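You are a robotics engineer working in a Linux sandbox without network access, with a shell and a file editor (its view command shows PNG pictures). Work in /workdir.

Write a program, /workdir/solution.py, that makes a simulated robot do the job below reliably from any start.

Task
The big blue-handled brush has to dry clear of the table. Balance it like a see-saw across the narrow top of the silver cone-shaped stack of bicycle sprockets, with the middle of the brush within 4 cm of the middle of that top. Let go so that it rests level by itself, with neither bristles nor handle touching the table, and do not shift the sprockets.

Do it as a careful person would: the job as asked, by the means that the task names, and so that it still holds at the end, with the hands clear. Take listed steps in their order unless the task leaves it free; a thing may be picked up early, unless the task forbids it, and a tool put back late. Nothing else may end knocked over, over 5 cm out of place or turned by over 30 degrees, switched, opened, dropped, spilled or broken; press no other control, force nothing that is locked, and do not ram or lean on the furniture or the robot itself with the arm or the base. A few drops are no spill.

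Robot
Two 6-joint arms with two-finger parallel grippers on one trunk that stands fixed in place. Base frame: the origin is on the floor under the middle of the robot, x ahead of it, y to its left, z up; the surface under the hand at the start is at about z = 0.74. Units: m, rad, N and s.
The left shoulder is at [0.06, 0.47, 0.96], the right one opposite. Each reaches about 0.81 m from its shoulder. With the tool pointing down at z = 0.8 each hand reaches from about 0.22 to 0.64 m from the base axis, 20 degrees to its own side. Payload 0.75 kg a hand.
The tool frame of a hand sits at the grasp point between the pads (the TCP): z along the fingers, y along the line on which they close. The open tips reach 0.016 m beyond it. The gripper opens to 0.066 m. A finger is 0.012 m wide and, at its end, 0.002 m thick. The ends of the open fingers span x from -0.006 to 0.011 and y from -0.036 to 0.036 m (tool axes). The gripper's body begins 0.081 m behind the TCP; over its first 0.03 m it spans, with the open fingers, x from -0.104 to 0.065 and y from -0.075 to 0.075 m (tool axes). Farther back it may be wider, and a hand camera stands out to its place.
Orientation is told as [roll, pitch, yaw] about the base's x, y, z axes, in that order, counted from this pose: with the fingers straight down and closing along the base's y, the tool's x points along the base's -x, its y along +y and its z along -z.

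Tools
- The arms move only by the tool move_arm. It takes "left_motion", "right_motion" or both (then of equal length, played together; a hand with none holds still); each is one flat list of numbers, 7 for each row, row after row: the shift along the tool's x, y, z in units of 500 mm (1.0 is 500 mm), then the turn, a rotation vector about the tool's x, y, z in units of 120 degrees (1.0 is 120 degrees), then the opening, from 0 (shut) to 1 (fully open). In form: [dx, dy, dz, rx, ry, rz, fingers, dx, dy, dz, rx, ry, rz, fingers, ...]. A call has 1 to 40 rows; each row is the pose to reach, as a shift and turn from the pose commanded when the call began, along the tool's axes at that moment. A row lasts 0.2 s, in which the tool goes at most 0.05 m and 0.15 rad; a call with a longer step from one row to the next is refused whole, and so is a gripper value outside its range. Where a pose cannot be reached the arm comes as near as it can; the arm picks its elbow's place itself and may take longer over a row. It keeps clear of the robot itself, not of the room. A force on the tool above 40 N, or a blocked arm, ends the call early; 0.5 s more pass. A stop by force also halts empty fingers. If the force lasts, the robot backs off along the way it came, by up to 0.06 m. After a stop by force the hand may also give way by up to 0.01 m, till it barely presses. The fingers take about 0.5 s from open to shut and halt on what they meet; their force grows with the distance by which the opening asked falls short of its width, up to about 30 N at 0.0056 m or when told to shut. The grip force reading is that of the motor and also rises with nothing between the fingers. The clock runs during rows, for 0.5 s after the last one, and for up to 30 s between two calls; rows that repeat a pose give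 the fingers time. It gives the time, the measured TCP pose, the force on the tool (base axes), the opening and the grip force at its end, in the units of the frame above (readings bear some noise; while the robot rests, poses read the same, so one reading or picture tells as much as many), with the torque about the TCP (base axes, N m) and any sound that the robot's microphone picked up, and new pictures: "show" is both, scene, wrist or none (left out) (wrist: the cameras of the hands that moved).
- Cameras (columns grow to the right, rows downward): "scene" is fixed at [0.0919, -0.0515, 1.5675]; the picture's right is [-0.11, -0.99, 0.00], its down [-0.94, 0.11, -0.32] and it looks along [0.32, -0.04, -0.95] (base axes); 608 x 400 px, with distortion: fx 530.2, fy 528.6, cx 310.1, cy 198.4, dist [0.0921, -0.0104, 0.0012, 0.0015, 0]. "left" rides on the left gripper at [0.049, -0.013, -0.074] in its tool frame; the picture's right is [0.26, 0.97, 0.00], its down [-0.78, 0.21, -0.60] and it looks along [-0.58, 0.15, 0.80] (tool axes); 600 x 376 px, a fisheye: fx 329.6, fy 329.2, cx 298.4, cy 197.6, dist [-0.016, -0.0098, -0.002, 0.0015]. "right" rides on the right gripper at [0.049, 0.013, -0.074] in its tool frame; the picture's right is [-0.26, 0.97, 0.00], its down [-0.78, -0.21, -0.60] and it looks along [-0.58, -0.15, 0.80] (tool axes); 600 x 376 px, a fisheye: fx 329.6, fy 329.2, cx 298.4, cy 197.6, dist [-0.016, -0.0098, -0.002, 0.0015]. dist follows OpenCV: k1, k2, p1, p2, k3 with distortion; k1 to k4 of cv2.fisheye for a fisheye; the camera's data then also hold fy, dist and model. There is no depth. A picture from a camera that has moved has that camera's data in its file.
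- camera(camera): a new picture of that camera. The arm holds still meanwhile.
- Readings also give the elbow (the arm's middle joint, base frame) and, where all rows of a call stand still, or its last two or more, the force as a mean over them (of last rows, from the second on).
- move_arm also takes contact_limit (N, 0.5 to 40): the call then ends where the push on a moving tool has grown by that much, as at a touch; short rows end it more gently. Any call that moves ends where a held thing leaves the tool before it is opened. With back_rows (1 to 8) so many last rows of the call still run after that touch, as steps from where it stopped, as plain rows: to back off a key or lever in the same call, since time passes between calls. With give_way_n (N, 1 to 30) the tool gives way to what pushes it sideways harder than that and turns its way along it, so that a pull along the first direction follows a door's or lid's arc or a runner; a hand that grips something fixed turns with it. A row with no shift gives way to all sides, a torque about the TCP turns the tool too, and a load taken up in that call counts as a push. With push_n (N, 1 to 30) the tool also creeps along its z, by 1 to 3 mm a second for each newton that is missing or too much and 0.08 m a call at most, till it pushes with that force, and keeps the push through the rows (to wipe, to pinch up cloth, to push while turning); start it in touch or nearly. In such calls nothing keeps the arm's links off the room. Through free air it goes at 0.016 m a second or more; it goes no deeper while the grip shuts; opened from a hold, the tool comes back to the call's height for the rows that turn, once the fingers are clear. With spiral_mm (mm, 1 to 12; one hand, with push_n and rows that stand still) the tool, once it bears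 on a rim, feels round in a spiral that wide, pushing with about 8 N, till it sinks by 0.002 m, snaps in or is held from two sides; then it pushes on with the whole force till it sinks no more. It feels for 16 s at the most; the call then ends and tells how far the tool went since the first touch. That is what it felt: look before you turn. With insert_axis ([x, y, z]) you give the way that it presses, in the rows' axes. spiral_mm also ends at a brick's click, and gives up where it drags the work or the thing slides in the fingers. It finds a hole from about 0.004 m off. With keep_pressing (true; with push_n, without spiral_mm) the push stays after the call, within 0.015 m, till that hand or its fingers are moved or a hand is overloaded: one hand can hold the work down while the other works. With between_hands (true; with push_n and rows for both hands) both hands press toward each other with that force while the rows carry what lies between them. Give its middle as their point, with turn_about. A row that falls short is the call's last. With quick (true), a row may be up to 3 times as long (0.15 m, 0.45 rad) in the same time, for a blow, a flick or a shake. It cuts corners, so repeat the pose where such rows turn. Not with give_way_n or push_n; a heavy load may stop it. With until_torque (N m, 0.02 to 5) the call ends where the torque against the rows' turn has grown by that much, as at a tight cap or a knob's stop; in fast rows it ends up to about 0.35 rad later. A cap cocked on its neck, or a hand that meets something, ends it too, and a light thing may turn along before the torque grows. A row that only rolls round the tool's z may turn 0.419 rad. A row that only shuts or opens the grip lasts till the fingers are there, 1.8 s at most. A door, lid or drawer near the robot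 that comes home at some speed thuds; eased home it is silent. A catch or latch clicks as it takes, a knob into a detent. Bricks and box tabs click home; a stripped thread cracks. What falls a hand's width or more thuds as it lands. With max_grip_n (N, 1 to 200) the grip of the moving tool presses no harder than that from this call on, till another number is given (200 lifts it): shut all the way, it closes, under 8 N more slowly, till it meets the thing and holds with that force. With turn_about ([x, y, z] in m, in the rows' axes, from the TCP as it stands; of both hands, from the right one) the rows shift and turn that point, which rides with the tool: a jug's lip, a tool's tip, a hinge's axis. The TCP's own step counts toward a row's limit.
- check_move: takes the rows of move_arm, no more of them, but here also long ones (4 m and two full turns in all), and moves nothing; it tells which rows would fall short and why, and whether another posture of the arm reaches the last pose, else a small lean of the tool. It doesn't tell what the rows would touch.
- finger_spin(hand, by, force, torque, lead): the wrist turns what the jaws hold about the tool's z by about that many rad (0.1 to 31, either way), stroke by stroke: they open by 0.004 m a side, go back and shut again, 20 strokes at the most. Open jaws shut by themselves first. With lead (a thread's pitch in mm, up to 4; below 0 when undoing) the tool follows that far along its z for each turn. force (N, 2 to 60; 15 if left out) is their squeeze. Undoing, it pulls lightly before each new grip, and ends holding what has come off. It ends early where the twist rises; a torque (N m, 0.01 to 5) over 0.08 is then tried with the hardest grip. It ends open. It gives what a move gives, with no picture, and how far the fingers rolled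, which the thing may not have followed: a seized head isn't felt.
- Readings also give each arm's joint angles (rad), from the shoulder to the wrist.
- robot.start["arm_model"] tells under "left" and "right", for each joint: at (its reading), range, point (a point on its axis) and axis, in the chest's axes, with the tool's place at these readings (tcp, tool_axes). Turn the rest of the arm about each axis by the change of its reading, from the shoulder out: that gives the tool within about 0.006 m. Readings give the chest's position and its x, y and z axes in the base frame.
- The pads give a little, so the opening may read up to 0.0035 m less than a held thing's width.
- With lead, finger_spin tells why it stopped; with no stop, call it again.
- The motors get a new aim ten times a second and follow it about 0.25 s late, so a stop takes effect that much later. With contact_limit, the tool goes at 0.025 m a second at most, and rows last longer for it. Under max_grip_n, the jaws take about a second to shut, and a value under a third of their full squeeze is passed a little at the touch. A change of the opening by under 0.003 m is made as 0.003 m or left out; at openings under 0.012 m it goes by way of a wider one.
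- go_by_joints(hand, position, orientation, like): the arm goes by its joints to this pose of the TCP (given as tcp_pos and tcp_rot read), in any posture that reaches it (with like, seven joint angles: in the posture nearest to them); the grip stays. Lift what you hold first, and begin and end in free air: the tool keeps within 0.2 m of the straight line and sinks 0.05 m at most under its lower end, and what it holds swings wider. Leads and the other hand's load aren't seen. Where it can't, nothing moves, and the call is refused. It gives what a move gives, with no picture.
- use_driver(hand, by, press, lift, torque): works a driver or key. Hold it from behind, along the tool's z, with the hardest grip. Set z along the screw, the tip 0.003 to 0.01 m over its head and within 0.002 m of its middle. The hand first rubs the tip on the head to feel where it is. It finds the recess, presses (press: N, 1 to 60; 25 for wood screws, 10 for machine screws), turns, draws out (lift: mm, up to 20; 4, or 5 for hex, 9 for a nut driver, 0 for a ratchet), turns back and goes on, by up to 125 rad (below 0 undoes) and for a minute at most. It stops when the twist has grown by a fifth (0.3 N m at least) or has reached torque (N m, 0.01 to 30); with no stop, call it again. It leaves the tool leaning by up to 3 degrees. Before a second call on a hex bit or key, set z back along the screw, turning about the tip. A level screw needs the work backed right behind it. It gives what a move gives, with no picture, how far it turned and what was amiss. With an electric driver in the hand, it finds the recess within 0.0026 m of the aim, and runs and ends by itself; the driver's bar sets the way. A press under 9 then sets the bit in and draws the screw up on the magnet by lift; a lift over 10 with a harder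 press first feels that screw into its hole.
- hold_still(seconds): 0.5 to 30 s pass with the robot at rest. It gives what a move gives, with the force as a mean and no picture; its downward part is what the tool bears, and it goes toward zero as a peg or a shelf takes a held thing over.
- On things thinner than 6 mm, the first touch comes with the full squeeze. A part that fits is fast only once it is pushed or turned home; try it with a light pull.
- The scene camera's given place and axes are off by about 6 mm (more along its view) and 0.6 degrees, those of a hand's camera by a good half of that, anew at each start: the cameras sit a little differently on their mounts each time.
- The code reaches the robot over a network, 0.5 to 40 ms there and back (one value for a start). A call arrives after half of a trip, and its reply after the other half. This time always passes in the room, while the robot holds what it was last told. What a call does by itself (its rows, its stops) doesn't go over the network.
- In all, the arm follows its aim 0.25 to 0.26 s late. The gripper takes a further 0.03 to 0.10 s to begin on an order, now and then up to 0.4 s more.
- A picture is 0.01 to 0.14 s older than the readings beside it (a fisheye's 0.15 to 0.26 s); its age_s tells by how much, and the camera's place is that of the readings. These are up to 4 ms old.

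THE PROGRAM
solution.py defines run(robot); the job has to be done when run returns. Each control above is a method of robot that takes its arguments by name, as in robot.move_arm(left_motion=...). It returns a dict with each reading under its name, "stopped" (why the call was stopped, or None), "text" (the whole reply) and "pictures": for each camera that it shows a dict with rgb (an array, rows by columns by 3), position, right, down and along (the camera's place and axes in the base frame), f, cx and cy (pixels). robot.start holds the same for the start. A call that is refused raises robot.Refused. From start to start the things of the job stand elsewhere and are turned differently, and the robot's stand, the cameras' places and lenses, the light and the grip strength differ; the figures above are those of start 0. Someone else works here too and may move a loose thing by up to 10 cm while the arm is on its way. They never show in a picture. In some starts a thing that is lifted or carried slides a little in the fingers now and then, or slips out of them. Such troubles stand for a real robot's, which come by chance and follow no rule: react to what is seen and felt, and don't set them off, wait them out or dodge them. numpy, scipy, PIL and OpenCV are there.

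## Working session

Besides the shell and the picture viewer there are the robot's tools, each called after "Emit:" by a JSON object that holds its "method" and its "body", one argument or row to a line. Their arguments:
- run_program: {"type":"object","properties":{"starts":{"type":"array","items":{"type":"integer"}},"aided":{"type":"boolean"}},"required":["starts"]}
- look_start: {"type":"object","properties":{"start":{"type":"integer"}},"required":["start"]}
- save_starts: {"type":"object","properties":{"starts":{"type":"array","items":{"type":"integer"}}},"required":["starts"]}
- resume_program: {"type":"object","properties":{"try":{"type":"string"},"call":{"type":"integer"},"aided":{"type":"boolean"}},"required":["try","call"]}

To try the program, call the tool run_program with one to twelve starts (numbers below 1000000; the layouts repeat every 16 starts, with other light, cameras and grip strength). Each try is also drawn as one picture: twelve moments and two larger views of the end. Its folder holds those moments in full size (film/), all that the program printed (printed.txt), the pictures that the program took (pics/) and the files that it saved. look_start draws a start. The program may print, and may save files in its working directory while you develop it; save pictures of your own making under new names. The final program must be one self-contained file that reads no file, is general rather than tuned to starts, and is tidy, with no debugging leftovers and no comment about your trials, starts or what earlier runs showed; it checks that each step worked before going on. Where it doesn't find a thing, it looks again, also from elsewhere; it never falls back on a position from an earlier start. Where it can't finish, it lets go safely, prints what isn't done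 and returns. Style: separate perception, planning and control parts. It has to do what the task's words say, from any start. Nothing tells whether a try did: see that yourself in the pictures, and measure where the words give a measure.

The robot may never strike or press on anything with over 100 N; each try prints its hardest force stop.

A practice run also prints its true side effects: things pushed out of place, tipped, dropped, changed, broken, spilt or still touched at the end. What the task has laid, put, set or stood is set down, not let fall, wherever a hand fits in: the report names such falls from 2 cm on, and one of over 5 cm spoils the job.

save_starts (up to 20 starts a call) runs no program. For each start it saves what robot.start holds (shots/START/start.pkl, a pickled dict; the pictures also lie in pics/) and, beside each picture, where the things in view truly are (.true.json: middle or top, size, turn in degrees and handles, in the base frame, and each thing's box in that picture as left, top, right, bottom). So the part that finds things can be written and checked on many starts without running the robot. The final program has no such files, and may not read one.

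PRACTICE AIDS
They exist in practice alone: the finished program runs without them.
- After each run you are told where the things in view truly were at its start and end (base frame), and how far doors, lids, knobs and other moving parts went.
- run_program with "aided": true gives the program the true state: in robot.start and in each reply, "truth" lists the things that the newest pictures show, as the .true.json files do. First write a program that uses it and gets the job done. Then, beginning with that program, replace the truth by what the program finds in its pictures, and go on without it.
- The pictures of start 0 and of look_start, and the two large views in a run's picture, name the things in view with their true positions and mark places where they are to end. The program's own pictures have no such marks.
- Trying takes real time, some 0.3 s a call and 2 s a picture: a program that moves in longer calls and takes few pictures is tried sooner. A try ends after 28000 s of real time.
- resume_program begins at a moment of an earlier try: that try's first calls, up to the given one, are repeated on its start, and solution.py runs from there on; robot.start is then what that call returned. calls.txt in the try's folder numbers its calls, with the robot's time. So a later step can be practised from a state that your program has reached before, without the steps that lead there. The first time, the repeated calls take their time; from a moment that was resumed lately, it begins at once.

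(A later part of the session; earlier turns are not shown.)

View /workdir/pics/m.png

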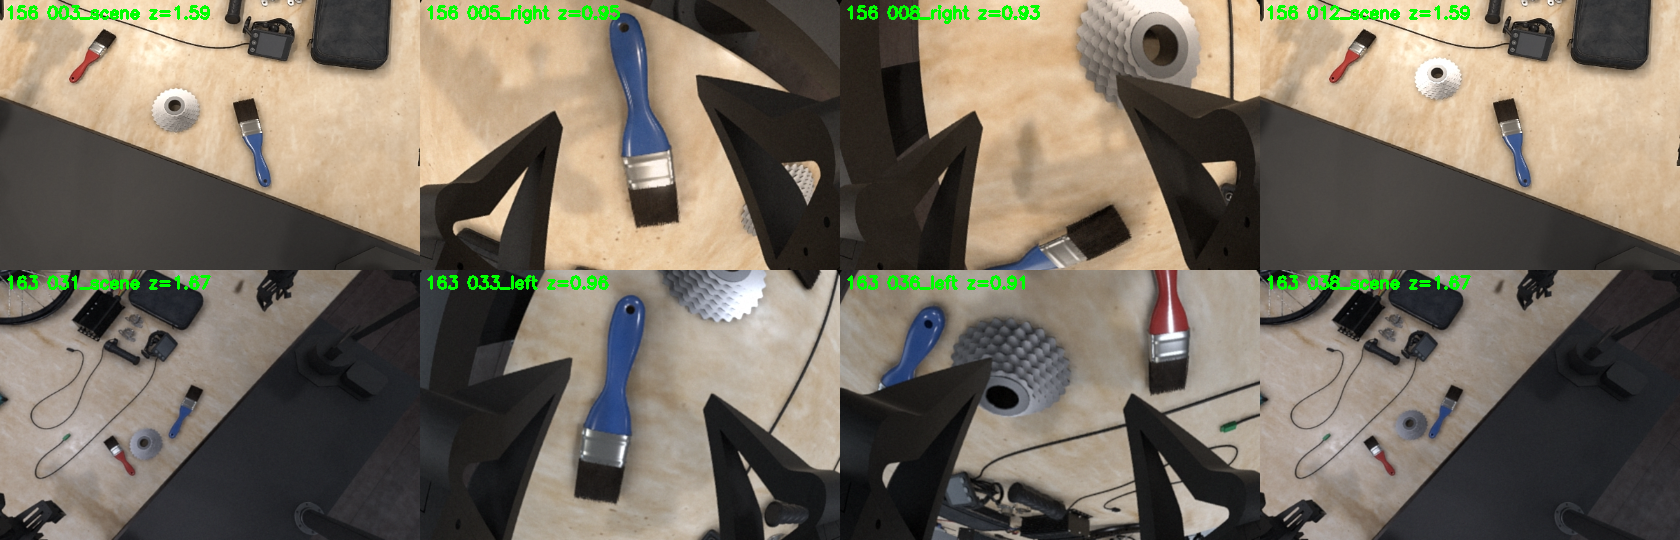

